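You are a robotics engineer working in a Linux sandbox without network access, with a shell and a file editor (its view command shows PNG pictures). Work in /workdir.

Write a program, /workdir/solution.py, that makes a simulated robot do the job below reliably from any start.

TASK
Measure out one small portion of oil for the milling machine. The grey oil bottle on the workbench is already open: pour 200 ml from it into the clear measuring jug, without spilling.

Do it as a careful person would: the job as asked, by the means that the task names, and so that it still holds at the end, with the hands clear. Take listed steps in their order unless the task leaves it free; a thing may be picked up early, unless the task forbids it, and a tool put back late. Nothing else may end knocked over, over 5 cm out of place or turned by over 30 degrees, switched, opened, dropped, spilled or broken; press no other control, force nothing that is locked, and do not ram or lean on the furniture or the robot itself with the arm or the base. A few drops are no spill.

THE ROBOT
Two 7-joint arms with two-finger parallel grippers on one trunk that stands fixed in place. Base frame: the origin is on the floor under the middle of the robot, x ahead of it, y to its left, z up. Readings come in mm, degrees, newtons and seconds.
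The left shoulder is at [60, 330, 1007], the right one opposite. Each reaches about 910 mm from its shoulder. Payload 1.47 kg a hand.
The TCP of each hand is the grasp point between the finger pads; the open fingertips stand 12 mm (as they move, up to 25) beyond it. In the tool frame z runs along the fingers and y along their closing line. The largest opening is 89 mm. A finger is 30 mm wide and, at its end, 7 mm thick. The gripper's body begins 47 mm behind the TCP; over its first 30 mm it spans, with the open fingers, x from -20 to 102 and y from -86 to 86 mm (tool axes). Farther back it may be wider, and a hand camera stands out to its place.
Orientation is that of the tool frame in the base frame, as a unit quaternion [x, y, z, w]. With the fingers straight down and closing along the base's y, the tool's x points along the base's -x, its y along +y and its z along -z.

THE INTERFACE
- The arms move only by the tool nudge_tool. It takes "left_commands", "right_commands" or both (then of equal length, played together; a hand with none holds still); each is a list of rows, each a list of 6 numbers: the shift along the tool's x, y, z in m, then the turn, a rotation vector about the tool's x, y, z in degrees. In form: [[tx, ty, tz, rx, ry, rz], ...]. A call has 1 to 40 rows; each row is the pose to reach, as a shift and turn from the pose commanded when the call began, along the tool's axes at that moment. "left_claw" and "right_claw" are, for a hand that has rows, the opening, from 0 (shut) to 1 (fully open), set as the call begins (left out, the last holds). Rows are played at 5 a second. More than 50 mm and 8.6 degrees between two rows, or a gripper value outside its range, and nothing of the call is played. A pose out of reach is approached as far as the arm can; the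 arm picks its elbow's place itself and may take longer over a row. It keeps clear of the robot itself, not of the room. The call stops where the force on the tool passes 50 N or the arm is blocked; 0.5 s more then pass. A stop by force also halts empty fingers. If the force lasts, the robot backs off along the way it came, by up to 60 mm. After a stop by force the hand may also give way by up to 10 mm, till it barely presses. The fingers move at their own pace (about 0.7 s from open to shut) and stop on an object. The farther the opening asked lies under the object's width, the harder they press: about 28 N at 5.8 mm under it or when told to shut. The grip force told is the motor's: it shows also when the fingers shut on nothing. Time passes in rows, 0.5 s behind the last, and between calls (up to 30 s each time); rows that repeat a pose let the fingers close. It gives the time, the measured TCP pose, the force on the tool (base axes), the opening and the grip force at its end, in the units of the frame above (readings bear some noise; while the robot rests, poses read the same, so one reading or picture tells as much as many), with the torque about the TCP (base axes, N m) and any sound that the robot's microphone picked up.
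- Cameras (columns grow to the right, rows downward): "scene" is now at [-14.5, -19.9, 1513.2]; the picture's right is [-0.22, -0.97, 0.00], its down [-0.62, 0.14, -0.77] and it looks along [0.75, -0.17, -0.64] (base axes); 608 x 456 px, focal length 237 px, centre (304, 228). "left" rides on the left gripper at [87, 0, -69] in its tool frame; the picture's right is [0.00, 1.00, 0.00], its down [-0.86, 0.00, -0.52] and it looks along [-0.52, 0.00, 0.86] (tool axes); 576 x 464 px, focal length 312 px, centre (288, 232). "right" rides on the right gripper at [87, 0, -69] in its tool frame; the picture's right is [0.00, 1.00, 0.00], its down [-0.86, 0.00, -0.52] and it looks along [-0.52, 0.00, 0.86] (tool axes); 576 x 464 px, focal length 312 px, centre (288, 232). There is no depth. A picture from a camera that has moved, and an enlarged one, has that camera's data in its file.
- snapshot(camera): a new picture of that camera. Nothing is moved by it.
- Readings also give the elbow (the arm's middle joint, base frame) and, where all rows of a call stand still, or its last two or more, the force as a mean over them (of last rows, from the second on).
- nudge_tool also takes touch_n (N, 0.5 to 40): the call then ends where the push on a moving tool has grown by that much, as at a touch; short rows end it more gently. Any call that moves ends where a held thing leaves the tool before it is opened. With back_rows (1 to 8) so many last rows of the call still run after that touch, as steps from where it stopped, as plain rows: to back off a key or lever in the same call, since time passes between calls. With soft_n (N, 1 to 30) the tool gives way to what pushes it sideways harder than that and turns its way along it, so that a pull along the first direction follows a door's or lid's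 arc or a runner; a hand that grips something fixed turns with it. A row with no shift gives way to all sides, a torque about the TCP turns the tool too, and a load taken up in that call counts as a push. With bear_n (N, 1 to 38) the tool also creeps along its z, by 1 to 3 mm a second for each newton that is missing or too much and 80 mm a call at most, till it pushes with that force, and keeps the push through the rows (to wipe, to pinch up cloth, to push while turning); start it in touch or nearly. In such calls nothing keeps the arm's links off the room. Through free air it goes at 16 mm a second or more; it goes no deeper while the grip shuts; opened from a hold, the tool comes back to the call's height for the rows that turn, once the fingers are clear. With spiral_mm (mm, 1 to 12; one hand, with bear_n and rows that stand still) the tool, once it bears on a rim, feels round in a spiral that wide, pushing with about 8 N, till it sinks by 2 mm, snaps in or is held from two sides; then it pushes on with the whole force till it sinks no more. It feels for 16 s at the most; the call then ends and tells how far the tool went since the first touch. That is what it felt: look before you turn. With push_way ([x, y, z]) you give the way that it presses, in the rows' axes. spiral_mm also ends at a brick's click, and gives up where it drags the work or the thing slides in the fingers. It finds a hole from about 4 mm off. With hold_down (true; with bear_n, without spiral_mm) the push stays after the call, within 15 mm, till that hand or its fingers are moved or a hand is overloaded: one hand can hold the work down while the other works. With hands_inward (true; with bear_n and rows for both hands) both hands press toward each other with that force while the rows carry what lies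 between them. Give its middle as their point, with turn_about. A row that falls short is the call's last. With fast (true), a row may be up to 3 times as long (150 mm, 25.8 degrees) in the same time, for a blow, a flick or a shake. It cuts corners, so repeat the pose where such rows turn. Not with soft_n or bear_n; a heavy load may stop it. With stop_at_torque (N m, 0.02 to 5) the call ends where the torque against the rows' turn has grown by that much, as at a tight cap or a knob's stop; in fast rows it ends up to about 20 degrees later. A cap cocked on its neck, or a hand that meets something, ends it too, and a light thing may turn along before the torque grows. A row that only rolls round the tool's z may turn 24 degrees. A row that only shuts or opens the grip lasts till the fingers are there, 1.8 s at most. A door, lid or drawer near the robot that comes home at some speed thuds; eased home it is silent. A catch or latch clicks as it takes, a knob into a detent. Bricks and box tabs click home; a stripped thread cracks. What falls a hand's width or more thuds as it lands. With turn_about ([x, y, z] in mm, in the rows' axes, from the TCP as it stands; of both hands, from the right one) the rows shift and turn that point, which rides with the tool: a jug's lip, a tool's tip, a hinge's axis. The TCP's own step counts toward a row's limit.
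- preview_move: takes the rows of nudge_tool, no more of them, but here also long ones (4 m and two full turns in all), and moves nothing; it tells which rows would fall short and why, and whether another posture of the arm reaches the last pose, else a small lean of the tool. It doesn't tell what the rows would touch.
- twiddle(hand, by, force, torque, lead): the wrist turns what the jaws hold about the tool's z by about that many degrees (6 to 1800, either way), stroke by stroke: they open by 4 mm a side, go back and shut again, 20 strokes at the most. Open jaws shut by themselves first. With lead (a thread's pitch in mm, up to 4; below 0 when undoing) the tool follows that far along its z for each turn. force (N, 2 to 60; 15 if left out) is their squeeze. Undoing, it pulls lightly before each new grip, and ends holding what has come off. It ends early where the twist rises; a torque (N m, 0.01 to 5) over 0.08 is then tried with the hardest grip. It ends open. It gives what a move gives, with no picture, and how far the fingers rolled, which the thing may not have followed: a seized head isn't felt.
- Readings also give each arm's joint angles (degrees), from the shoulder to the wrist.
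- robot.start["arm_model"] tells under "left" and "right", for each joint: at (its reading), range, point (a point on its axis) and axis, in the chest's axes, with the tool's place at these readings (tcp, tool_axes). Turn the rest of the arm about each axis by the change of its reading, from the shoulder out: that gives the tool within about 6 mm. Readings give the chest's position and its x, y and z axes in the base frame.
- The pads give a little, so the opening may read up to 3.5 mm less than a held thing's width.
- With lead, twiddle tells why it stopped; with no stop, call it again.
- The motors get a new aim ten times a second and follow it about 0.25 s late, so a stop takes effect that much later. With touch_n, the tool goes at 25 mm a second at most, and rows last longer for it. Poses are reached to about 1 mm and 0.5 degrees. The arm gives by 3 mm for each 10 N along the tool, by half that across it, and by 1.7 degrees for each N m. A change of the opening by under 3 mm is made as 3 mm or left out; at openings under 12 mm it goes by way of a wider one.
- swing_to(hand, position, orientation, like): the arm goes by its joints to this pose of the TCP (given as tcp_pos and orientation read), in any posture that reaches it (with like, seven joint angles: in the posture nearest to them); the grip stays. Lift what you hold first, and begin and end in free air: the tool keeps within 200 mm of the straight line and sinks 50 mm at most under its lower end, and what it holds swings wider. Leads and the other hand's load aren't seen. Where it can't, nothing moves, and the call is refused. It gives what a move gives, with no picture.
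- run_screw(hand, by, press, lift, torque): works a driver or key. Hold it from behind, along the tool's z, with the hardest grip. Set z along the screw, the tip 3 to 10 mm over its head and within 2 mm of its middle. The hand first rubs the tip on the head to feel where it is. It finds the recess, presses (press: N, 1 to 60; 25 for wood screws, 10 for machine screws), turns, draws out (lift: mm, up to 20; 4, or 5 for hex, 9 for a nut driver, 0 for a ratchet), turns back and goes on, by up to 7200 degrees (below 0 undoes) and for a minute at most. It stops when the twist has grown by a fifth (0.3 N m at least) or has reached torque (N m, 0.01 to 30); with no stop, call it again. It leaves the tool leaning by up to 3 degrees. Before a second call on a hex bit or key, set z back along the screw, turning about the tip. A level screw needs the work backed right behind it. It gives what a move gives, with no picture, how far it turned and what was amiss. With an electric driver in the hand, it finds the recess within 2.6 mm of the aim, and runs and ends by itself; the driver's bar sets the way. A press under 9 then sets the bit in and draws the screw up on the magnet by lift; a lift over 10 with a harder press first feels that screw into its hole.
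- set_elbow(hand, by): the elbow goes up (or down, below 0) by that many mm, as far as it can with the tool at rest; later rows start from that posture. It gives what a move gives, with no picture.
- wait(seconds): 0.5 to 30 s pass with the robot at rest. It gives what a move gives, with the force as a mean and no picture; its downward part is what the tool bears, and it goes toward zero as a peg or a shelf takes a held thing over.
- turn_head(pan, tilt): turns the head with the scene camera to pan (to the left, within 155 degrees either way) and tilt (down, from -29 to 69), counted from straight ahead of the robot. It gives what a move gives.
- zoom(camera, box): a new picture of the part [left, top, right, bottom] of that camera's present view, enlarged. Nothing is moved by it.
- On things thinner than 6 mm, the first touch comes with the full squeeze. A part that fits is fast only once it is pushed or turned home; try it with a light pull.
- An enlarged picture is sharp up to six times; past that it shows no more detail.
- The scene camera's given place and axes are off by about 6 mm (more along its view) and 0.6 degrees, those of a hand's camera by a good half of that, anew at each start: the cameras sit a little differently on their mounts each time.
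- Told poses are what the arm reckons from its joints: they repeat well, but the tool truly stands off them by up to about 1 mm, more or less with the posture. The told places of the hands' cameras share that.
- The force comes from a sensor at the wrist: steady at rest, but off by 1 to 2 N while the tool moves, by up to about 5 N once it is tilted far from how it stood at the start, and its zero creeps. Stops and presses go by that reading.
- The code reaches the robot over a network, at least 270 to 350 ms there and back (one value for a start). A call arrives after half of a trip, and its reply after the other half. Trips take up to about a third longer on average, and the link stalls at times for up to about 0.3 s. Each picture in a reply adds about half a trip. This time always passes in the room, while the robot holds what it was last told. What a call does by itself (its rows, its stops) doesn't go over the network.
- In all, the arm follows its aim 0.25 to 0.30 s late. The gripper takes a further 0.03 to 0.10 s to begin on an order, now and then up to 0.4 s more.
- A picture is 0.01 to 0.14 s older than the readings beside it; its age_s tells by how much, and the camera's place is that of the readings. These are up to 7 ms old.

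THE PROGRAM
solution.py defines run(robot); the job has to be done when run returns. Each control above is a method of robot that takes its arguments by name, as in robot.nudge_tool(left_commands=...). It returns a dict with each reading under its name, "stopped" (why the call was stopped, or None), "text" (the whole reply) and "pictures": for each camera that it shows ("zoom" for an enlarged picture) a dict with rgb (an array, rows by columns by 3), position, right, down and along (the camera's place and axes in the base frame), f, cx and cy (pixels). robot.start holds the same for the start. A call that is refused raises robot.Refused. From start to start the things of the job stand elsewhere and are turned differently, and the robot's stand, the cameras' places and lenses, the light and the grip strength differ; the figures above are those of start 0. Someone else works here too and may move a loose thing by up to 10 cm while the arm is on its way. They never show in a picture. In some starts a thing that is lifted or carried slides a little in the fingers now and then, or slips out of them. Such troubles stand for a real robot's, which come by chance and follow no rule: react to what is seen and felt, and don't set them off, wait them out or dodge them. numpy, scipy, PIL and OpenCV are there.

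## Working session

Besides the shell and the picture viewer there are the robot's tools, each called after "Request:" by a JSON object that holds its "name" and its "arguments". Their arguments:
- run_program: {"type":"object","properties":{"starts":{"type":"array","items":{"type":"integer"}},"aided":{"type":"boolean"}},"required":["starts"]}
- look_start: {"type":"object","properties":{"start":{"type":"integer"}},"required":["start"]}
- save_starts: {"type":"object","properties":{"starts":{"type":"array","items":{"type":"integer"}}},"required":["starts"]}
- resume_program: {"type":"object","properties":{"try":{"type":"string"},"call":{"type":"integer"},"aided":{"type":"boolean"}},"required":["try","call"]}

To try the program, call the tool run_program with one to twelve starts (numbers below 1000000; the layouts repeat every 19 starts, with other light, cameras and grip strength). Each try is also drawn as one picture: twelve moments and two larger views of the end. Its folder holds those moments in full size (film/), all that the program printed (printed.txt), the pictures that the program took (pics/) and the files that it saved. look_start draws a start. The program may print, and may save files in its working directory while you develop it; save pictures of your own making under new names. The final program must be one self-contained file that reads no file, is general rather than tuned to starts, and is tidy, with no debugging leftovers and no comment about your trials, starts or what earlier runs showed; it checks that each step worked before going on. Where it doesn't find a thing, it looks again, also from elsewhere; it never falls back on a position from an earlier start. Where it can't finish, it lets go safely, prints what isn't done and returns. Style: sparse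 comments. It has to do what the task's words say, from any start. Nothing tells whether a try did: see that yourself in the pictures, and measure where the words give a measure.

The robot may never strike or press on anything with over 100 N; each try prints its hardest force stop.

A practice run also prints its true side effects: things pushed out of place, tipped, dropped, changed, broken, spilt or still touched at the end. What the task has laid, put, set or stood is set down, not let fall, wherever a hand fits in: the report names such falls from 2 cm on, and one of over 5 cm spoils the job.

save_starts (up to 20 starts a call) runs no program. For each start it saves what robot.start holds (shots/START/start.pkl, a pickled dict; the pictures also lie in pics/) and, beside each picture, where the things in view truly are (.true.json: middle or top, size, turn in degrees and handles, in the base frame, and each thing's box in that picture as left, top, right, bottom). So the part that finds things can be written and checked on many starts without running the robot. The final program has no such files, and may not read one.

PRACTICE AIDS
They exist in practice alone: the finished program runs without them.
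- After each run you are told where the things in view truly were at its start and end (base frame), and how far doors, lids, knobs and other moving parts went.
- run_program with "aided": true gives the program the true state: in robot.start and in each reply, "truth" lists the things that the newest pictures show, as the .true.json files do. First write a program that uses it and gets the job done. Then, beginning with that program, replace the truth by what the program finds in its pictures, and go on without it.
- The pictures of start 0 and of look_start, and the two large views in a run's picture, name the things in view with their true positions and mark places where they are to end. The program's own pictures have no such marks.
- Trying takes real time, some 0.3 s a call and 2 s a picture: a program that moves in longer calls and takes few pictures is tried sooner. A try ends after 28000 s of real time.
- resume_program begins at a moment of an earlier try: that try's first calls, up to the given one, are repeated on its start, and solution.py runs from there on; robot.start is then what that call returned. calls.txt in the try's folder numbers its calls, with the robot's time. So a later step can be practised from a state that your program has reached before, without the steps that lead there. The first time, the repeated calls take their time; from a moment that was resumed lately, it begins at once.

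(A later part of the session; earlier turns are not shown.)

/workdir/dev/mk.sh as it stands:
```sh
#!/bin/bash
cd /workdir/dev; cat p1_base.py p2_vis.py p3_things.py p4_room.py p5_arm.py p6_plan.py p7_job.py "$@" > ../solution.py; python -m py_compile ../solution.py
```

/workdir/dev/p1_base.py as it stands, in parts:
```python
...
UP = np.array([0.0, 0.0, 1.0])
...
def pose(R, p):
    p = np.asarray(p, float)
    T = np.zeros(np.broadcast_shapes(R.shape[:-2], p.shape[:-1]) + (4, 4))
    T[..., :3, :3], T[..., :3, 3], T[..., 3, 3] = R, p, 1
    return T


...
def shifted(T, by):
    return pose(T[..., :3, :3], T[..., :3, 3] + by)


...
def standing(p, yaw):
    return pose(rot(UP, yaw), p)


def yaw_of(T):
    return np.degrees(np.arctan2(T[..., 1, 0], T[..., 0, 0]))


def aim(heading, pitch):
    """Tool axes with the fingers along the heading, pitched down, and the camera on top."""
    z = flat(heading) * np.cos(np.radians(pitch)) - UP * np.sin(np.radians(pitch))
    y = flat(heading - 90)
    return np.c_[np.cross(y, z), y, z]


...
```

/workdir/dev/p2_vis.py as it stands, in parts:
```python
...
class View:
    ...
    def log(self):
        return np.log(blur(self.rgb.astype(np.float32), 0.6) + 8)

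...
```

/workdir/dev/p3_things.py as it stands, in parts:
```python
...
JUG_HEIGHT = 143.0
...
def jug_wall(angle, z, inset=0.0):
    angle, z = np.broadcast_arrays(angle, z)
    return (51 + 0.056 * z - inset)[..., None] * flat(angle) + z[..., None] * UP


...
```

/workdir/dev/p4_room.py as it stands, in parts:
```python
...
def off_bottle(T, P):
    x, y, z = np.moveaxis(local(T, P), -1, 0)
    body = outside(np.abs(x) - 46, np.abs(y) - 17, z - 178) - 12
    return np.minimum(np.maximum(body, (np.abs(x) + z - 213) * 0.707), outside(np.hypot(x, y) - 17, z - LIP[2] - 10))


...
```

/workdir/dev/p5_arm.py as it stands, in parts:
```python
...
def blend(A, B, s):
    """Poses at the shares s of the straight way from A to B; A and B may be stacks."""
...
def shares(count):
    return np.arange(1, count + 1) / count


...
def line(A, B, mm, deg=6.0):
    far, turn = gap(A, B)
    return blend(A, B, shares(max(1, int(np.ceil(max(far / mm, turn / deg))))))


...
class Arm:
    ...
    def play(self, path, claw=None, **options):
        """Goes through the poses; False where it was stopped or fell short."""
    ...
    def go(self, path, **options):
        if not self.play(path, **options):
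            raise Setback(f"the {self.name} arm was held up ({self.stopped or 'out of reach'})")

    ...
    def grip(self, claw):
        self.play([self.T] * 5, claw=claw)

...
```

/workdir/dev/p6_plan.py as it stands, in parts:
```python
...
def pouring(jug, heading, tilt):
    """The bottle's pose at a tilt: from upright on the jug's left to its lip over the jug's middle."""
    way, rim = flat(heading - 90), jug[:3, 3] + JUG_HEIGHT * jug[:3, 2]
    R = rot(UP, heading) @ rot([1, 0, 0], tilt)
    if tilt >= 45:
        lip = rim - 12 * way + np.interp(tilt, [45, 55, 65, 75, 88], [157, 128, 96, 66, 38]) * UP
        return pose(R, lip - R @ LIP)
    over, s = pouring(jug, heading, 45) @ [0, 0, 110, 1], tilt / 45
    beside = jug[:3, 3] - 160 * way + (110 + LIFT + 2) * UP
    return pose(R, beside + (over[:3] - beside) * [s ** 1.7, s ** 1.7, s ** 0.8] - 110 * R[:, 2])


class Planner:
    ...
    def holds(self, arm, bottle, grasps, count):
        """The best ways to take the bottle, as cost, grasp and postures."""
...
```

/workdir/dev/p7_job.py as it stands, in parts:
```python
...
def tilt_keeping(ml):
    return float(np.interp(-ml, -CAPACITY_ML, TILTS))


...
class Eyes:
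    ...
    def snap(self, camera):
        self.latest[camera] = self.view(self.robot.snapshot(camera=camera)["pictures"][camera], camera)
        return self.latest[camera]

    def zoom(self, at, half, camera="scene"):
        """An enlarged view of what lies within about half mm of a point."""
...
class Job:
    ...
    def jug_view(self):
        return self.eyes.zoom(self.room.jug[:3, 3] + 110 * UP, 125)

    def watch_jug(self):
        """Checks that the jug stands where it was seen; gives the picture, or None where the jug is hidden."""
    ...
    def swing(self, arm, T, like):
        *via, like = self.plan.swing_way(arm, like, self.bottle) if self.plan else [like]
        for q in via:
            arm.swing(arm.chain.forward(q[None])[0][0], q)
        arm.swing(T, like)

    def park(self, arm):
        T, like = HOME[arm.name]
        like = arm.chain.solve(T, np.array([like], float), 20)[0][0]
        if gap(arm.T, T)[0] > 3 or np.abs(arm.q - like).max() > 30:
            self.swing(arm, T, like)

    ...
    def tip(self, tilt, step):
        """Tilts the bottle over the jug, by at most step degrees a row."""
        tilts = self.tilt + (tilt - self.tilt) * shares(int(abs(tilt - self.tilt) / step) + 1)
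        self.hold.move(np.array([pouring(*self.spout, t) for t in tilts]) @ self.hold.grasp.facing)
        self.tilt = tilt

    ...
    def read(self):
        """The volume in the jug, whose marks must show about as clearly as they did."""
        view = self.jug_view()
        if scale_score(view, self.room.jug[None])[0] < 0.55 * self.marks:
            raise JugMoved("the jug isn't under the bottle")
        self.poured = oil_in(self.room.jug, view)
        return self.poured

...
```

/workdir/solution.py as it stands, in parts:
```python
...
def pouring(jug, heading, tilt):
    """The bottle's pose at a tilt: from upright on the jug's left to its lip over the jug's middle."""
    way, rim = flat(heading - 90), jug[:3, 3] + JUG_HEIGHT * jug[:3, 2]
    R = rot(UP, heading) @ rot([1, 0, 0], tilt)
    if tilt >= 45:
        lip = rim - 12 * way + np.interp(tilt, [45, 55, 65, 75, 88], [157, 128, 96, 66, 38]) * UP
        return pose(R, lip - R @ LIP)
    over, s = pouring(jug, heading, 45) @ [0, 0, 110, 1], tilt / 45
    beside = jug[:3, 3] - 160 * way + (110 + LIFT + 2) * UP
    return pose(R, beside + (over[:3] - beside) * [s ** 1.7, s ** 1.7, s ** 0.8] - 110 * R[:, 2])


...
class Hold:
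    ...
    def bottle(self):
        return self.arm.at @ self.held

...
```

```bash
cd /workdir/dev; cat > z18.py <<'E'
import sys,glob,re
import numpy as np
for d in sorted(x for a in sys.argv[1:] for x in glob.glob(f'/workdir/runs/{a}_*')):
    L=open(d+'/log.txt').read().split('\n')
    D=[l.split() for l in L if l.startswith('dose')]
    g=[x for x in D if x[3]=='None']; p=[x for x in D if x[3]!='None']
    sl=[np.array(re.search(r'\[(.*?)\]',l).group(1).split(),float) for l in L if l.startswith(' track')]
    mx=np.abs(sl).max(axis=0) if sl else None
    fin=[l for l in L if l.startswith('final')]
    if not p: print(d[-12:],'no pour'); continue
    print(d.split('/')[-1],'content',p[0][3],'first',g[-1][4],'n',len(p)-1,'look',p[0][5],'span %.1f'%(float(p[-1][1])-float(g[-1][1])-3),'end',p[-1][4],fin[0] if fin else '', 'slip',mx,'transfers',sum(l.startswith('transfer') for l in L),'setbacks',sum(l.startswith('setback') for l in L))
E
python z18.py 037 038
```

```text
037_start65 content 539.79 first 9.06 n 6 look 0.49 span 7.6 end 199.74 final 200.81 slip [31.  5.  2.] transfers 2 setbacks 1
037_start66 content 619.54 first 5.1 n 6 look 0.44 span 8.3 end 198.14 final 199.68 slip [3. 2. 1.] transfers 0 setbacks 0
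037_start67 content 475.68 first 13.65 n 11 look 0.44 span 10.0 end 200.81 final 209.23 slip [2. 2. 0.] transfers 0 setbacks 0
037_start68 content 727.01 first 3.96 n 4 look 0.52 span 7.5 end 194.26 final 197.62 slip [3. 2. 1.] transfers 0 setbacks 0
037_start69 content 569.7 first 7.81 n 6 look 0.55 span 8.3 end 197.5 final 196.43 slip [33. 13.  8.] transfers 1 setbacks 1
037_start70 content 527.28 first 6.77 n 7 look 0.49 span 8.5 end 197.58 final 199.65 slip [3. 2. 2.] transfers 2 setbacks 0
037_start71 content 627.53 first 13.33 n 8 look 0.55 span 9.4 end 196.8 final 194.57 slip [27.  7.  9.] transfers 4 setbacks 3
037_start72 content 491.51 first 3.65 n 6 look 0.55 span 8.6 end 196.46 final 199.29 slip [4. 2. 2.] transfers 0 setbacks 0
037_start73 content 646.93 first 7.4 n 7 look 0.5 span 8.6 end 199.91 final 199.34 slip [3. 2. 1.] transfers 2 setbacks 0
037_start74 content 558.58 first 11.77 n 8 look 0.49 span 8.8 end 198.02 final 200.37 slip [3. 3. 1.] transfers 2 setbacks 0
037_start75 content 703.75 first 13.33 n 7 look 0.58 span 9.5 end 199.51 final 198.06 slip [2. 4. 0.] transfers 0 setbacks 0
037_start76 content 691.7 first 3.44 n 7 look 0.44 span 7.8 end 197.48 final 197.71 slip [2. 2. 1.] transfers 0 setbacks 0
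038_start77 content 642.16 first 10.94 n 7 look 0.5 span 8.1 end 198.42 final 206.48 slip [1. 1. 1.] transfers 0 setbacks 0
038_start78 content 617.15 first 7.29 n 6 look 0.61 span 9.5 end 198.07 final 200.99 slip [3. 5. 1.] transfers 2 setbacks 0
038_start79 content 564.24 first 6.56 n 7 look 0.49 span 8.6 end 200.02 final 201.02 slip [2. 1. 1.] transfers 0 setbacks 0
038_start80 content 701.79 first 6.46 n 7 look 0.44 span 7.6 end 201.15 final 205.7 slip [4. 6. 2.] transfers 2 setbacks 0
038_start81 content 722.21 first 11.88 n 8 look 0.5 span 8.9 end 200.16 final 203.78 slip [2. 2. 1.] transfers 2 setbacks 0
038_start82 content 716.21 first 9.27 n 7 look 0.49 span 8.4 end 194.67 final 197.28 slip [3. 3. 2.] transfers 2 setbacks 0
038_start83 content 598.58 first 7.71 n 7 look 0.44 span 7.9 end 193.8 final 193.85 slip [5. 5. 4.] transfers 0 setbacks 0
038_start84 content 594.49 first 5.31 n 6 look 0.6 span 8.6 end 199.91 final 200.64 slip [ 9.  9. 12.] transfers 2 setbacks 0
038_start85 content 485.59 first 7.92 n 8 look 0.5 span 9.0 end 197.62 final 198.05 slip [6. 5. 3.] transfers 0 setbacks 0
038_start86 content 643.93 first 4.17 n 9 look 0.44 span 8.7 end 200.56 final 203.89 slip [3. 2. 0.] transfers 0 setbacks 0
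038_start87 content 631.36 first 6.15 n 7 look 0.49 span 9.3 end 201.89 final 203.44 slip [5. 4. 0.] transfers 0 setbacks 0
038_start88 content 503.26 first 14.06 n 7 look 0.6 span 9.2 end 199.07 final 196.48 slip [6. 3. 5.] transfers 0 setbacks 0
```

```bash
cd /workdir/dev; ls -lt --time-style=+%H:%M exp*.py x*.py | head -24 | awk '{print $6,$7,$5}' | tr '\n' ';'; echo; for f in exp20.py exp21.py exp22.py; do echo "== $f"; cat $f | head -40; done; ls ../runs | sed 's/_start.*//' | uniq -c | tr '\n' ' '
```

```text
11:15 exp22.py 800;10:57 exp21.py 617;10:50 exp20.py 783;09:09 exp13.py 429;08:49 exp12.py 1627;08:44 exp11.py 1220;08:42 exp10.py 733;08:22 exp9.py 778;08:12 exp8.py 781;08:06 exp7.py 1838;07:48 exp6.py 1510;07:17 exp5.py 530;07:11 exp4.py 1540;06:59 exp3.py 1300;06:24 exp2.py 306;06:03 exp1.py 1859;04:42 x5.py 1516;04:30 x4.py 1437;04:19 x3.py 1681;04:17 x2.py 2495;04:17 xh.py 3335;04:13 x1.py 3592;
== exp20.py


def run(robot):
    robot = _Spy(robot)
    job = resumed(robot, "027_start22", 55, "left")
    arm = job.hold.arm
    job.tip(74, 2.5)
    job.tip(87.5, 2.5)
    t0 = arm.time
    vs = []
    for k in range(14):
        vs.append(oil_in(job.room.jug, job.jug_view()))
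        flow = (vs[-1] - vs[-3]) / 1.1 if k > 1 else 0
        if vs[-1] + 1.4 * flow > 195: break
    job.tip(job.tilt - 25, 6)
    print(np.round(vs), t0, arm.time)
    for k in range(4):
        print(round(oil_in(job.room.jug, job.jug_view())), end=" ")
        arm.rest(1)
    job.tip(45, 4)
    job.tip(0, 4)
    job.put_down(job.bottle)
    for k in range(3):
        print(round(oil_in(job.room.jug, job.jug_view())), end=" ")
        arm.rest(30)
    job.eyes.zoom(job.room.jug[:3, 3] + [0, 60, 0], 90)
== exp21.py


def run(robot):
    robot = _Spy(robot)
    job = resumed(robot, "027_start22", 55, "left")
    arm = job.hold.arm
    job.tip(74, 2.5)
    job.tip(TILT, 2.5)
    t0 = arm.time
    vs = []
    for k in range(40):
        vs.append(oil_in(job.room.jug, job.jug_view()))
        flow = (vs[-1] - vs[-3]) / 1.1 if k > 1 else 0
        if vs[-1] + 1.4 * flow > 195: break
    job.tip(job.tilt - 25, 6)
    print(np.round(vs), t0, arm.time)
    for k in range(4):
        print(round(oil_in(job.room.jug, job.jug_view())), end=" ")
        arm.rest(1)
    job.eyes.zoom(job.room.jug[:3, 3] + [0, 60, 0], 90)
TILT = 85.2
== exp22.py


def run(robot):
    robot = _Spy(robot)
    job = resumed(robot, "027_start22", 55, "left")
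    arm = job.hold.arm
    job.tip(76, 2.5)
    while True:
        ml = oil_in(job.room.jug, job.jug_view())
        print("%.1f:%.1f" % (job.tilt, ml), end=" ")
        if ml > 3: break
        job.tip(job.tilt + 0.66, 2.5)
    job.tip(TILT, 2.5)
    t0 = arm.time
    vs = []
    for k in range(40):
        vs.append(oil_in(job.room.jug, job.jug_view()))
        flow = (vs[-1] - vs[-3]) / 1.1 if k > 1 else 0
        if vs[-1] + 1.4 * flow > 201: break
    job.tip(job.tilt - 25, 6)
    print(np.round(vs), t0, arm.time)
    for k in range(2):
        print(round(oil_in(job.room.jug, job.jug_view())), end=" ")
        arm.rest(2)
    job.eyes.zoom(job.room.jug[:3, 3] + [0, 60, 0], 90)
TILT = 84.55
      1 002       1 003       1 004       1 005       1 006       6 007      12 008       6 009      12 010       6 011       1 012       1 013       1 014       1 015       1 016       1 017       1 018       1 019       1 020       1 021       1 022       1 023       1 024       1 025       1 026      12 027       1 028       1 029       1 030       1 031       1 032      12 033      12 034       6 035       6 036      12 037      12 038 
```

```bash
cd /workdir/dev; cat > exp23.py <<'E'


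_dose = Job.dose
def _twice(self):
    global TARGET_ML
    _dose(self)
    base = self.poured
    for kept in range(int(self.content - base + 110), 100, -30):
        self.tip(tilt_keeping(kept), 2.5)
        if self.read() > base + 4:
            break
    TARGET_ML = base + 200
    _dose(self)
    print("second", round(base), round(self.poured))
    raise SystemExit
Job.dose = _twice
_run2 = run
def run(robot):
    try:
        _run2(robot)
    except SystemExit:
        pass
E
./mk.sh hooks.py exp23.py
```

```text
(no output)
```

Request:
{"name": "run_program", "arguments": {"starts": [68,75,76,86], "aided": true}}

```text
start 68: the program ran to its end; ended at 130 s after 100 calls; force stops 0; side effects: way oil tipped; spilled 7 ml, which were soaked up; picture: runs/039_start68/film.png
truly, at the start (base frame, mm): way oil bottle middle [591.0, -120.0, 991.0], turned 100.0 degrees; measuring jug middle [748.0, 154.0, 954.0], turned -91.0 degrees
truly, at the end (base frame, mm): way oil bottle middle [800.0, 262.0, 1097.0], turned 151.0 degrees; measuring jug middle [748.0, 155.0, 953.0], turned -90.0 degrees; microfibre cloth middle [750.0, 369.0, 883.0], its own corners [[586.0, 538.0, 884.0], [584.0, 215.0, 883.0], [904.0, 205.0, 883.0], [909.0, 529.0, 883.0]], 100% lying open; lid middle [900.0, 50.0, 891.0], turned -90.0 degrees; funnel middle [1080.0, 180.0, 942.0], turned -90.0 degrees; spray button middle [850.0, -80.0, 1051.0], slid to -0.0 (shut 0.0, open 4.0); left workbench drawer middle [767.0, 79.0, 757.0], slid to 0.0 (shut 0.0, open 465.0); deburring stone middle [660.0, -440.0, 892.0], turned 0.0 degrees; oil spray can middle [850.0, -80.0, 964.0], turned -90.0 degrees; job card middle [650.0, -250.0, 881.0], turned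 -90.0 degrees
truly, parts that move: spray button slides from 0 (shut) to 4 (open) mm: -0 at the start, -0 to -0 on the way, -0 at the end; left workbench drawer slides from 0 (shut) to 465 (open) mm: 0 at the start, 0 to 0 on the way, 0 at the end
second 198 399

start 75: the program ran to its end; ended at 125 s after 97 calls; force stops 0; side effects: way oil tipped; spilled 7 ml, which were soaked up; picture: runs/039_start75/film.png
truly, at the start (base frame, mm): way oil bottle middle [641.0, 25.0, 991.0], turned -82.0 degrees; measuring jug middle [798.0, 104.0, 954.0], turned -91.0 degrees
truly, at the end (base frame, mm): way oil bottle middle [800.0, 225.0, 1095.0], turned -1.0 degrees; measuring jug middle [798.0, 105.0, 953.0], turned -90.0 degrees; microfibre cloth middle [800.0, 319.0, 883.0], its own corners [[636.0, 488.0, 884.0], [634.0, 164.0, 883.0], [954.0, 155.0, 883.0], [959.0, 479.0, 883.0]], 100% lying open; lid middle [950.0, 0.0, 891.0], turned -90.0 degrees; left workbench drawer middle [817.0, 29.0, 757.0], slid to 0.0 (shut 0.0, open 465.0); spray button middle [900.0, -130.0, 1051.0], slid to -0.0 (shut 0.0, open 4.0); funnel middle [1130.0, 130.0, 942.0], turned -90.0 degrees; oil spray can middle [900.0, -130.0, 964.0], turned -90.0 degrees; deburring stone middle [710.0, -490.0, 892.0], turned 0.0 degrees; job card middle [700.0, -300.0, 881.0], turned -90.0 degrees
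truly, parts that move: spray button slides from 0 (shut) to 4 (open) mm: -0 at the start, -0 to -0 on the way, -0 at the end; left workbench drawer slides from 0 (shut) to 465 (open) mm: 0 at the start, 0 to 0 on the way, 0 at the end
second 200 400

start 76: the program ran to its end; ended at 121 s after 111 calls; force stops 0; side effects: way oil tipped; spilled 8 ml, which were soaked up; picture: runs/039_start76/film.png
truly, at the start (base frame, mm): way oil bottle middle [645.0, -163.0, 991.0], turned -64.0 degrees; measuring jug middle [798.0, 54.0, 954.0], turned -91.0 degrees
truly, at the end (base frame, mm): way oil bottle middle [834.0, 169.0, 1096.0], turned -21.0 degrees; measuring jug middle [798.0, 55.0, 953.0], turned -90.0 degrees; microfibre cloth middle [800.0, 269.0, 883.0], its own corners [[636.0, 438.0, 884.0], [634.0, 115.0, 883.0], [954.0, 105.0, 883.0], [959.0, 429.0, 883.0]], 100% lying open; lid middle [950.0, -50.0, 891.0], turned -90.0 degrees; funnel middle [1130.0, 80.0, 942.0], turned -90.0 degrees; spray button middle [900.0, -180.0, 1051.0], slid to -0.0 (shut 0.0, open 4.0); left workbench drawer middle [817.0, -21.0, 757.0], slid to 0.0 (shut 0.0, open 465.0); oil spray can middle [900.0, -180.0, 964.0], turned -90.0 degrees; job card middle [700.0, -350.0, 881.0], turned -90.0 degrees; deburring stone middle [710.0, -540.0, 892.0], turned 0.0 degrees
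truly, parts that move: spray button slides from 0 (shut) to 4 (open) mm: -0 at the start, -0 to -0 on the way, -0 at the end; left workbench drawer slides from 0 (shut) to 465 (open) mm: 0 at the start, 0 to 0 on the way, 0 at the end
second 199 400

start 86: the program ran to its end; ended at 120 s after 104 calls; force stops 0; side effects: way oil tipped; spilled 7 ml, which were soaked up; picture: runs/039_start86/film.png
truly, at the start (base frame, mm): way oil bottle middle [559.0, 133.0, 991.0], turned 117.0 degrees; measuring jug middle [698.0, 204.0, 954.0], turned -91.0 degrees
truly, at the end (base frame, mm): way oil bottle middle [737.0, 320.0, 1092.0], turned 161.0 degrees; measuring jug middle [698.0, 205.0, 953.0], turned -90.0 degrees; microfibre cloth middle [700.0, 419.0, 883.0], its own corners [[536.0, 588.0, 884.0], [534.0, 265.0, 883.0], [854.0, 255.0, 883.0], [859.0, 579.0, 883.0]], 100% lying open; lid middle [850.0, 100.0, 891.0], turned -90.0 degrees; funnel middle [1030.0, 230.0, 942.0], turned -90.0 degrees; deburring stone middle [610.0, -390.0, 892.0], turned 0.0 degrees; spray button middle [800.0, -30.0, 1051.0], slid to -0.0 (shut 0.0, open 4.0); left workbench drawer middle [717.0, 129.0, 757.0], slid to 0.0 (shut 0.0, open 465.0); oil spray can middle [800.0, -30.0, 964.0], turned -90.0 degrees; job card middle [600.0, -200.0, 881.0], turned -90.0 degrees; parts scale tare button middle [584.0, -655.0, 899.0], slid to -0.0 (shut 0.0, open 2.0)
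truly, parts that move: parts scale tare button slides from 0 (shut) to 2 (open) mm: -0 at the start, -0 to -0 on the way, -0 at the end; spray button slides from 0 (shut) to 4 (open) mm: -0 at the start, -0 to -0 on the way, -0 at the end; left workbench drawer slides from 0 (shut) to 465 (open) mm: 0 at the start, 0 to 0 on the way, 0 at the end
second 198 398
```

```bash
cd /workdir/runs; for d in 028* 029* 030* 031* 032*; do echo $d $(ls $d/pics | tail -1) $(tail -c 200 $d/printed.txt | tr '\n' ' '); done; python - <<'E'
import glob
from PIL import Image
ims=[Image.open(sorted(glob.glob(d+'/pics/*zoom*.png'))[-1]).convert('RGB').resize((608,456)) for d in (glob.glob('029*')[0],glob.glob('031*')[0],'039_start76')]
W=Image.new('RGB',(608*3,456))
for i,m in enumerate(ims): W.paste(m,(608*i,0))
W.point(lambda v:min(255,int(v*1.5))).save('/tmp/a.png')
E
```

```text
028_start22 082_zoom.png [ 28. 117. 143.] 77.5 80.9 203 203 203 203
029_start22 123_zoom.png [ 27. 119. 148.] 77.5 80.9 205 205 205 205 207 207 207
030_start22 092_zoom.png [ 33. 57. 86. 106. 121. 136. 147. 157. 168. 176.] 77.3 83.9 200 199 199 199
031_start22 102_zoom.png 'position', 'right', 'down', 'along', 'f', 'cx', 'cy', 'age_s', 'rgb'] 76.0:0.0 76.7:0.0 77.3:0.0 78.0:0.0 78.6:0.1 79.3:4.2 [ 40. 60. 87. 102. 118. 127. 138. 147. 157. 167. 175.] 85.9 93.1 194 193
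032_start22 106_zoom.png 76.0:0.0 76.7:0.0 77.3:0.0 78.0:0.0 78.6:1.8 79.3:6.0 [ 40. 61. 79. 98. 109. 127. 136. 147. 152. 166. 167. 177. 177. 186. 189.] 86.9 96.1 205 205
```

View /tmp/a.png

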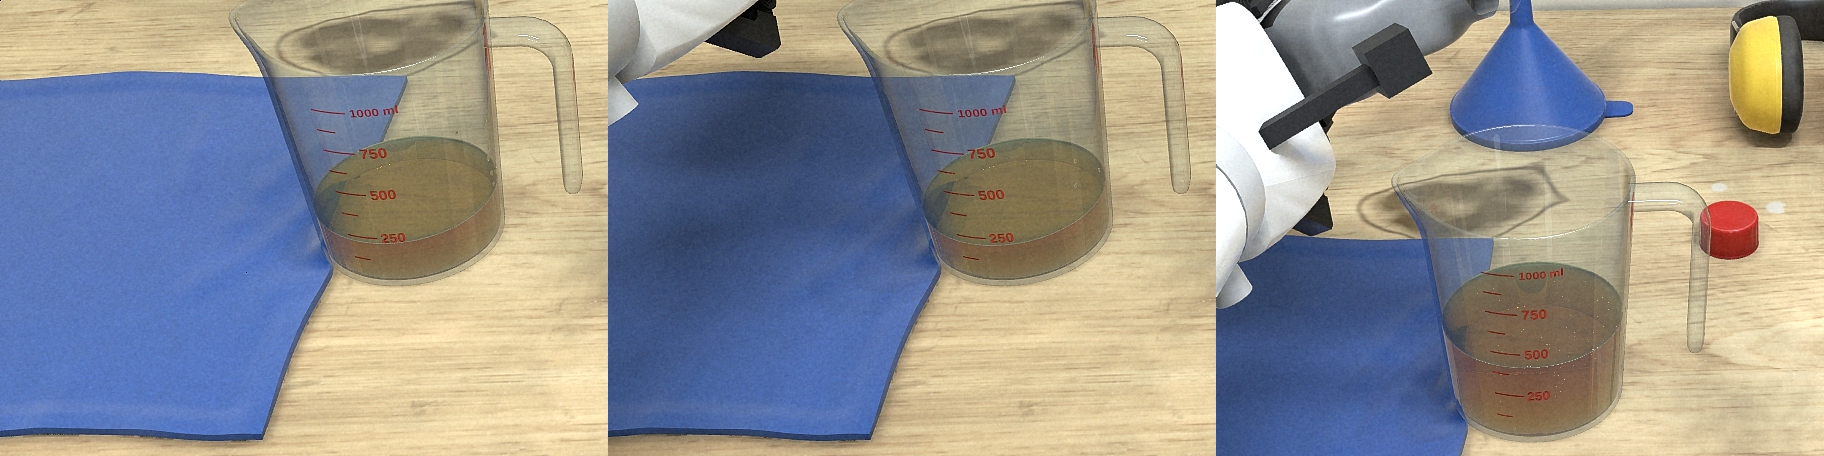

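```bash
cd /workdir/dev; ./mk.sh hooks.py exp23.py; sed -i 's/lip = rim - 12 \* way/lip = rim + 14 * way/' ../solution.py; grep -n "lip = rim" ../solution.py
```

```text
750:        lip = rim + 14 * way + np.interp(tilt, [45, 55, 65, 75, 88], [157, 128, 96, 66, 38]) * UP
```

Request:
{"name": "run_program", "arguments": {"starts": [76], "aided": true}}

```text
start 76: the program ran to its end; ended at 122 s after 110 calls; force stops 0; side effects: way oil tipped; spilled 25 ml or g; spilled 7 ml, which were soaked up; something was spilt; picture: runs/040_start76/film.png
truly, at the start (base frame, mm): way oil bottle middle [645.0, -163.0, 991.0], turned -64.0 degrees; measuring jug middle [798.0, 54.0, 954.0], turned -91.0 degrees
truly, at the end (base frame, mm): way oil bottle middle [821.0, 143.0, 1096.0], turned -20.0 degrees; measuring jug middle [798.0, 55.0, 953.0], turned -90.0 degrees; microfibre cloth middle [800.0, 269.0, 883.0], its own corners [[636.0, 438.0, 884.0], [634.0, 115.0, 883.0], [954.0, 105.0, 883.0], [959.0, 429.0, 883.0]], 100% lying open; lid middle [950.0, -50.0, 891.0], turned -90.0 degrees; spray button middle [900.0, -180.0, 1051.0], slid to -0.0 (shut 0.0, open 4.0); funnel middle [1130.0, 80.0, 942.0], turned -90.0 degrees; left workbench drawer middle [817.0, -21.0, 757.0], slid to 0.0 (shut 0.0, open 465.0); oil spray can middle [900.0, -180.0, 964.0], turned -90.0 degrees; job card middle [700.0, -350.0, 881.0], turned -90.0 degrees; deburring stone middle [710.0, -540.0, 892.0], turned 0.0 degrees
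truly, parts that move: spray button slides from 0 (shut) to 4 (open) mm: -0 at the start, -0 to -0 on the way, -0 at the end; left workbench drawer slides from 0 (shut) to 465 (open) mm: 0 at the start, 0 to 0 on the way, 0 at the end
second 200 402
```

```bash
cd /workdir/dev; cat > exp24.py <<'E'


_OFF = [-12]
_survey = Job.survey
def _sv(self, attempt):
    _survey(self, attempt)
    x, y = self.bottle[:2, 3]
    _OFF[0] = 5 if abs(y + 120) < 15 else -3 if abs(y - 25) < 15 else -38 if y < -150 else -48
    print("offset", _OFF[0])
Job.survey = _sv
E
./mk.sh hooks.py exp23.py exp24.py; sed -i 's/lip = rim - 12 \* way/lip = rim + _OFF[0] * way/' ../solution.py; grep -n "lip = rim" ../solution.py
```

```text
750:        lip = rim + _OFF[0] * way + np.interp(tilt, [45, 55, 65, 75, 88], [157, 128, 96, 66, 38]) * UP
```

Request:
{"name": "run_program", "arguments": {"starts": [68,75,76,86], "aided": true}}

```text
start 68: the program ran to its end; ended at 128 s after 98 calls; force stops 0; side effects: way oil tipped; spilled 6 ml, which were soaked up; picture: runs/041_start68/film.png
truly, at the start (base frame, mm): way oil bottle middle [591.0, -120.0, 991.0], turned 100.0 degrees; measuring jug middle [748.0, 154.0, 954.0], turned -91.0 degrees
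truly, at the end (base frame, mm): way oil bottle middle [790.0, 247.0, 1097.0], turned 151.0 degrees; measuring jug middle [748.0, 155.0, 953.0], turned -90.0 degrees; microfibre cloth middle [750.0, 369.0, 883.0], its own corners [[586.0, 538.0, 884.0], [584.0, 215.0, 883.0], [904.0, 205.0, 883.0], [909.0, 529.0, 883.0]], 100% lying open; lid middle [900.0, 50.0, 891.0], turned -90.0 degrees; funnel middle [1080.0, 180.0, 942.0], turned -90.0 degrees; spray button middle [850.0, -80.0, 1051.0], slid to -0.0 (shut 0.0, open 4.0); left workbench drawer middle [767.0, 79.0, 757.0], slid to 0.0 (shut 0.0, open 465.0); oil spray can middle [850.0, -80.0, 964.0], turned -90.0 degrees; deburring stone middle [660.0, -440.0, 892.0], turned 0.0 degrees; job card middle [650.0, -250.0, 881.0], turned -90.0 degrees; ear defenders middle [1100.0, -20.0, 921.0], turned -90.0 degrees
truly, parts that move: spray button slides from 0 (shut) to 4 (open) mm: -0 at the start, -0 to -0 on the way, -0 at the end; left workbench drawer slides from 0 (shut) to 465 (open) mm: 0 at the start, 0 to 0 on the way, 0 at the end
offset 5
second 196 397

start 75: the program ran to its end; ended at 126 s after 97 calls; force stops 0; side effects: way oil tipped; spilled 7 ml, which were soaked up; picture: runs/041_start75/film.png
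truly, at the start (base frame, mm): way oil bottle middle [641.0, 25.0, 991.0], turned -82.0 degrees; measuring jug middle [798.0, 104.0, 954.0], turned -91.0 degrees
truly, at the end (base frame, mm): way oil bottle middle [798.0, 218.0, 1096.0], turned 0.0 degrees; measuring jug middle [798.0, 105.0, 953.0], turned -90.0 degrees; microfibre cloth middle [800.0, 319.0, 883.0], its own corners [[636.0, 488.0, 884.0], [634.0, 164.0, 883.0], [954.0, 155.0, 883.0], [959.0, 479.0, 883.0]], 100% lying open; lid middle [950.0, 0.0, 891.0], turned -90.0 degrees; spray button middle [900.0, -130.0, 1051.0], slid to -0.0 (shut 0.0, open 4.0); left workbench drawer middle [817.0, 29.0, 757.0], slid to 0.0 (shut 0.0, open 465.0); funnel middle [1130.0, 130.0, 942.0], turned -90.0 degrees; oil spray can middle [900.0, -130.0, 964.0], turned -90.0 degrees; deburring stone middle [710.0, -490.0, 892.0], turned 0.0 degrees; job card middle [700.0, -300.0, 881.0], turned -90.0 degrees
truly, parts that move: spray button slides from 0 (shut) to 4 (open) mm: -0 at the start, -0 to -0 on the way, -0 at the end; left workbench drawer slides from 0 (shut) to 465 (open) mm: 0 at the start, 0 to 0 on the way, 0 at the end
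offset -3
second 194 394

start 76: the program ran to its end; ended at 116 s after 100 calls; force stops 0; side effects: way oil tipped; spilled 7 ml, which were soaked up; picture: runs/041_start76/film.png
truly, at the start (base frame, mm): way oil bottle middle [645.0, -163.0, 991.0], turned -64.0 degrees; measuring jug middle [798.0, 54.0, 954.0], turned -91.0 degrees
truly, at the end (base frame, mm): way oil bottle middle [858.0, 179.0, 1099.0], turned -31.0 degrees; measuring jug middle [798.0, 55.0, 953.0], turned -90.0 degrees; microfibre cloth middle [800.0, 269.0, 883.0], its own corners [[636.0, 438.0, 884.0], [634.0, 115.0, 883.0], [954.0, 105.0, 883.0], [959.0, 429.0, 883.0]], 100% lying open; lid middle [950.0, -50.0, 891.0], turned -90.0 degrees; funnel middle [1130.0, 80.0, 942.0], turned -90.0 degrees; spray button middle [900.0, -180.0, 1051.0], slid to -0.0 (shut 0.0, open 4.0); left workbench drawer middle [817.0, -21.0, 757.0], slid to 0.0 (shut 0.0, open 465.0); oil spray can middle [900.0, -180.0, 964.0], turned -90.0 degrees; job card middle [700.0, -350.0, 881.0], turned -90.0 degrees; deburring stone middle [710.0, -540.0, 892.0], turned 0.0 degrees
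truly, parts that move: spray button slides from 0 (shut) to 4 (open) mm: -0 at the start, -0 to -0 on the way, -0 at the end; left workbench drawer slides from 0 (shut) to 465 (open) mm: 0 at the start, 0 to 0 on the way, 0 at the end
offset -38
second 197 398

start 86: the program ran to its end; ended at 122 s after 110 calls; force stops 0; side effects: way oil tipped; spilled 8 ml, which were soaked up; picture: runs/041_start86/film.png
truly, at the start (base frame, mm): way oil bottle middle [559.0, 133.0, 991.0], turned 117.0 degrees; measuring jug middle [698.0, 204.0, 954.0], turned -91.0 degrees
truly, at the end (base frame, mm): way oil bottle middle [770.0, 341.0, 1094.0], turned 151.0 degrees; measuring jug middle [698.0, 205.0, 953.0], turned -90.0 degrees; microfibre cloth middle [700.0, 419.0, 883.0], its own corners [[536.0, 588.0, 884.0], [534.0, 265.0, 883.0], [854.0, 255.0, 883.0], [859.0, 579.0, 883.0]], 100% lying open; lid middle [850.0, 100.0, 891.0], turned -90.0 degrees; funnel middle [1030.0, 230.0, 942.0], turned -90.0 degrees; deburring stone middle [610.0, -390.0, 892.0], turned 0.0 degrees; spray button middle [800.0, -30.0, 1051.0], slid to -0.0 (shut 0.0, open 4.0); left workbench drawer middle [717.0, 129.0, 757.0], slid to 0.0 (shut 0.0, open 465.0); oil spray can middle [800.0, -30.0, 964.0], turned -90.0 degrees; job card middle [600.0, -200.0, 881.0], turned -90.0 degrees; parts scale tare button middle [584.0, -655.0, 899.0], slid to -0.0 (shut 0.0, open 2.0)
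truly, parts that move: parts scale tare button slides from 0 (shut) to 2 (open) mm: -0 at the start, -0 to -0 on the way, -0 at the end; spray button slides from 0 (shut) to 4 (open) mm: -0 at the start, -0 to -0 on the way, -0 at the end; left workbench drawer slides from 0 (shut) to 465 (open) mm: 0 at the start, 0 to 0 on the way, 0 at the end
offset -48
second 201 397
```

```bash
cd /workdir/dev; sed -i 's/lip = rim - 12 \* way/lip = rim - 20 * way/' p6_plan.py; mkdir -p old/v041; cp p?_*.py old/v041/; cat > exp25.py <<'E'


import copy
class RimGrasp:
    def __init__(self, azimuth, side, pitch):
        R = aim(azimuth + side, pitch)
        self.tool = pose(R, jug_wall(azimuth, JUG_HEIGHT - 10, 1))
        self.before = shifted(self.tool, -70 * R[:, 2])
        self.above = shifted(self.before, 40 * UP)
        self.way_in = np.r_[[self.above], blend(self.above, self.before, shares(3)), blend(self.before, self.tool, shares(4))]
        self.cost, self.key = 0, (azimuth, side, pitch)
RIM = [RimGrasp(a, s, p) for a in (-45, -20, 20, 45, 135, 160, 200, 225) for s in (-90, 90) for p in (50, 65)]
_survey = Job.survey
def _sv(self, attempt):
    _survey(self, attempt)
    if attempt: return
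    room = copy.copy(self.room)
    room.jug = shifted(room.jug, -45 * UP)
    off = room.off_things
    room.off_things = lambda P: np.minimum(off(P), off_bottle(self.bottle, P))
    plan = Planner(self.arms, room, self.plan.eye)
    jug = standing(self.room.jug[:3, 3] + 130 * (self.room.jug[:3, 2] - UP), yaw_of(self.room.jug))
    options = [(c, arm, g, p[0]) for arm in self.arms.values() for c, g, p in plan.holds(arm, jug, RIM, 1)]
    c, arm, g, q = min(options, key=lambda o: o[0])
    far = 20 if self.bottle[1, 3] < -100 else 35
    print(round(c), arm.name, g.key, far)
    self.swing(arm, jug @ g.above, q)
    arm.go(line(arm.T, jug @ g.before, 30), claw=0.5)
    self.eyes.snap(arm.name); self.jug_view()
    arm.go(line(arm.T, jug @ g.tool, 14))
    self.eyes.snap(arm.name); self.jug_view()
    arm.grip(0)
    self.eyes.snap(arm.name); self.jug_view()
    arm.go(line(arm.T, shifted(arm.T, 8 * UP), 4))
    self.eyes.snap(arm.name); self.jug_view()
    arm.go(line(arm.T, shifted(arm.T, [0, -far, 0]), 5))
    self.eyes.snap(arm.name); self.jug_view()
    arm.play(line(arm.T, shifted(arm.T, -14 * UP), 1.2), touch_n=3)
    arm.grip(0.5)
    arm.go(line(arm.T, shifted(jug, [0, -far, 0]) @ g.before, 20))
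    arm.go(line(arm.T, shifted(arm.T, 40 * UP), 20), claw=1)
    self.park(arm)
    self.room.jug = shifted(self.room.jug, [0, -far, 0])
    self.watch_jug()
    self.eyes.zoom(self.room.jug[:3, 3] + [0, 60, 0], 90)
Job.survey = _sv
E
./mk.sh hooks.py exp23.py exp25.py
```

```text
(no output)
```

Request:
{"name": "run_program", "arguments": {"starts": [76,75], "aided": true}}

```text
start 76: the program ran to its end; ended at 216 s after 180 calls; force stops 0; side effects: spilled 7 ml, which were soaked up; picture: runs/042_start76/film.png
truly, at the start (base frame, mm): way oil bottle middle [645.0, -163.0, 991.0], turned -64.0 degrees; measuring jug middle [798.0, 54.0, 954.0], turned -91.0 degrees
truly, at the end (base frame, mm): way oil bottle middle [641.0, -160.0, 991.0], turned -64.0 degrees; measuring jug middle [790.0, 26.0, 953.0], turned -95.0 degrees; job card middle [700.0, -350.0, 881.0], turned -90.0 degrees; deburring stone middle [710.0, -540.0, 892.0], turned 0.0 degrees
truly, parts that move: spray button slides from 0 (shut) to 4 (open) mm: -0 at the start, -0 to -0 on the way, -0 at the end; left workbench drawer slides from 0 (shut) to 465 (open) mm: 0 at the start, 0 to 0 on the way, 0 at the end
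317 left (225, 90, 50) 20
Setback: the jug has been moved.
Done: about 396 ml of oil are in the jug.

start 75: the program ran to its end; ended at 149 s after 117 calls; force stops 0; side effects: way oil tipped; spilled 7 ml, which were soaked up; picture: runs/042_start75/film.png
truly, at the start (base frame, mm): way oil bottle middle [641.0, 25.0, 991.0], turned -82.0 degrees; measuring jug middle [798.0, 104.0, 954.0], turned -91.0 degrees
truly, at the end (base frame, mm): way oil bottle middle [798.0, 235.0, 1096.0], turned 1.0 degrees; measuring jug middle [798.0, 105.0, 953.0], turned -90.0 degrees; microfibre cloth middle [800.0, 319.0, 883.0], its own corners [[636.0, 488.0, 884.0], [634.0, 164.0, 883.0], [954.0, 155.0, 883.0], [959.0, 479.0, 883.0]], 100% lying open; lid middle [950.0, 0.0, 891.0], turned -90.0 degrees; left workbench drawer middle [817.0, 29.0, 757.0], slid to 0.0 (shut 0.0, open 465.0); spray button middle [900.0, -130.0, 1051.0], slid to -0.0 (shut 0.0, open 4.0); funnel middle [1130.0, 130.0, 942.0], turned -90.0 degrees; oil spray can middle [900.0, -130.0, 964.0], turned -90.0 degrees; deburring stone middle [710.0, -490.0, 892.0], turned 0.0 degrees; job card middle [700.0, -300.0, 881.0], turned -90.0 degrees
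truly, parts that move: spray button slides from 0 (shut) to 4 (open) mm: -0 at the start, -0 to -0 on the way, -0 at the end; left workbench drawer slides from 0 (shut) to 465 (open) mm: 0 at the start, 0 to 0 on the way, 0 at the end
Setback: no bottle is seen on the bench.
second 197 397
```

```bash
cd /workdir/runs; ls 042_start76/pics | sed -n 14,34p | tr '\n' ' '; sed -n 5,22p 042_start76/log.txt | cut -c1-170; python - <<'E'
import glob
from PIL import Image
fs=sorted(glob.glob('042_start76/pics/*.png'))
z=[f for f in fs if 'zoom' in f]; l=[f for f in fs if 'left' in f]
print([f.split('/')[-1] for f in z[:12]])
pick=[z[3],z[5],z[6],z[8],z[9],z[-1]]
W=Image.new('RGB',(500*3,375*2))
for i,f in enumerate(pick): W.paste(Image.open(f).convert('RGB').resize((500,375)),(500*(i%3),375*(i//3)))
W.point(lambda v:min(255,int(v*1.4))).save('/tmp/a.png')
E
```

```text
009_left.png 012_right.json 012_right.png 013_left.json 013_left.png 015_right.json 015_right.png 016_left.json 016_left.png 020_scene.json 020_scene.png 021_zoom.json 021_zoom.png 022_zoom.json 022_zoom.png 026_left.json 026_left.png 027_zoom.json 027_zoom.png 030_left.json 030_left.png  fit_jug 19 [796.9 69.4 882.1 y0.7 t1.9] 0.91
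survey 3.99 880.47 590.0 440.0 [641.4 -164.1 880.5 y116.6 t0.0] [796.9 69.4 882.1 y0.7 t1.9]
  #20 swing_to left 0 29.4 [ 726.    56.2 1108.8] [ 19  23   0  80  24  43 -38] F [-1.2  0.7  0.4] M [0.02, -0.13, 0.05] 89.0  
  #21 nudge_tool left 2 31.9 [ 726.3   55.3 1068.5] [ 18  24   1  85  26  37 -41] F [-0.9  0.5  0.3] M [0.05, -0.11, 0.05] 44.2  
  #24 nudge_tool left 6 34.9 [ 758.    23.5 1015.2] [ 20  34   2  77  25  34 -40] F [-1.3  0.3  0.4] M [0.08, -0.15, 0.08] 44.2  
   TRUTH measuring jug ([797.0, 48.0, 954.0], -95.0, 2)
   TRUTH microfibre cloth ([801.0, 267.0, 883.0], None, None)
  #27 nudge_tool left 5 37.9 [ 758.1   24.8 1016.5] [ 20  34   2  78  25  33 -40] F [-0.7  1.7  2.9] M [0.28, -0.29, 0.12] 9.0  
   TRUTH measuring jug ([794.0, 46.0, 959.0], -95.0, 4)
   TRUTH microfibre cloth ([800.0, 262.0, 883.0], None, None)
  #30 nudge_tool left 2 40.9 [ 757.8   24.1 1023.6] [ 20  34   2  76  24  35 -39] F [-0.8  0.7 -1.4] M [0.02, -0.08, 0.04] 8.3  
   TRUTH measuring jug ([794.0, 26.0, 958.0], -95.0, 4)
   TRUTH microfibre cloth ([798.0, 241.0, 883.0], None, None)
  #33 nudge_tool left 4 43.4 [ 757.9    3.9 1023.4] [ 22  36   1  74  23  35 -36] F [-1.2  1.2 -0.7] M [0.01, -0.05, 0.04] 8.3  
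   TRUTH measuring jug ([795.0, 26.0, 955.0], -95.0, 4)
  #36 nudge_tool left 12 46.5 [ 758.2    4.1 1020.3] [ 22  36   1  74  23  34 -37] F [-1.1  0.7  1.1] M [0.13, -0.1, 0.04] 8.3 stopped in row 7 (left hand): the force on 
   TRUTH measuring jug ([790.0, 24.0, 954.0], -95.0, 2)
  #37 nudge_tool left 5 49.5 [ 757.9    3.9 1018.7] [ 22  36   2  75  23  34 -37] F [-0.9  0.6  0.3] M [0.03, -0.12, 0.05] 44.5  
['021_zoom.png', '022_zoom.png', '027_zoom.png', '031_zoom.png', '034_zoom.png', '038_zoom.png', '041_zoom.png', '049_zoom.png', '068_zoom.png', '069_zoom.png', '070_zoom.png', '074_zoom.png']
```

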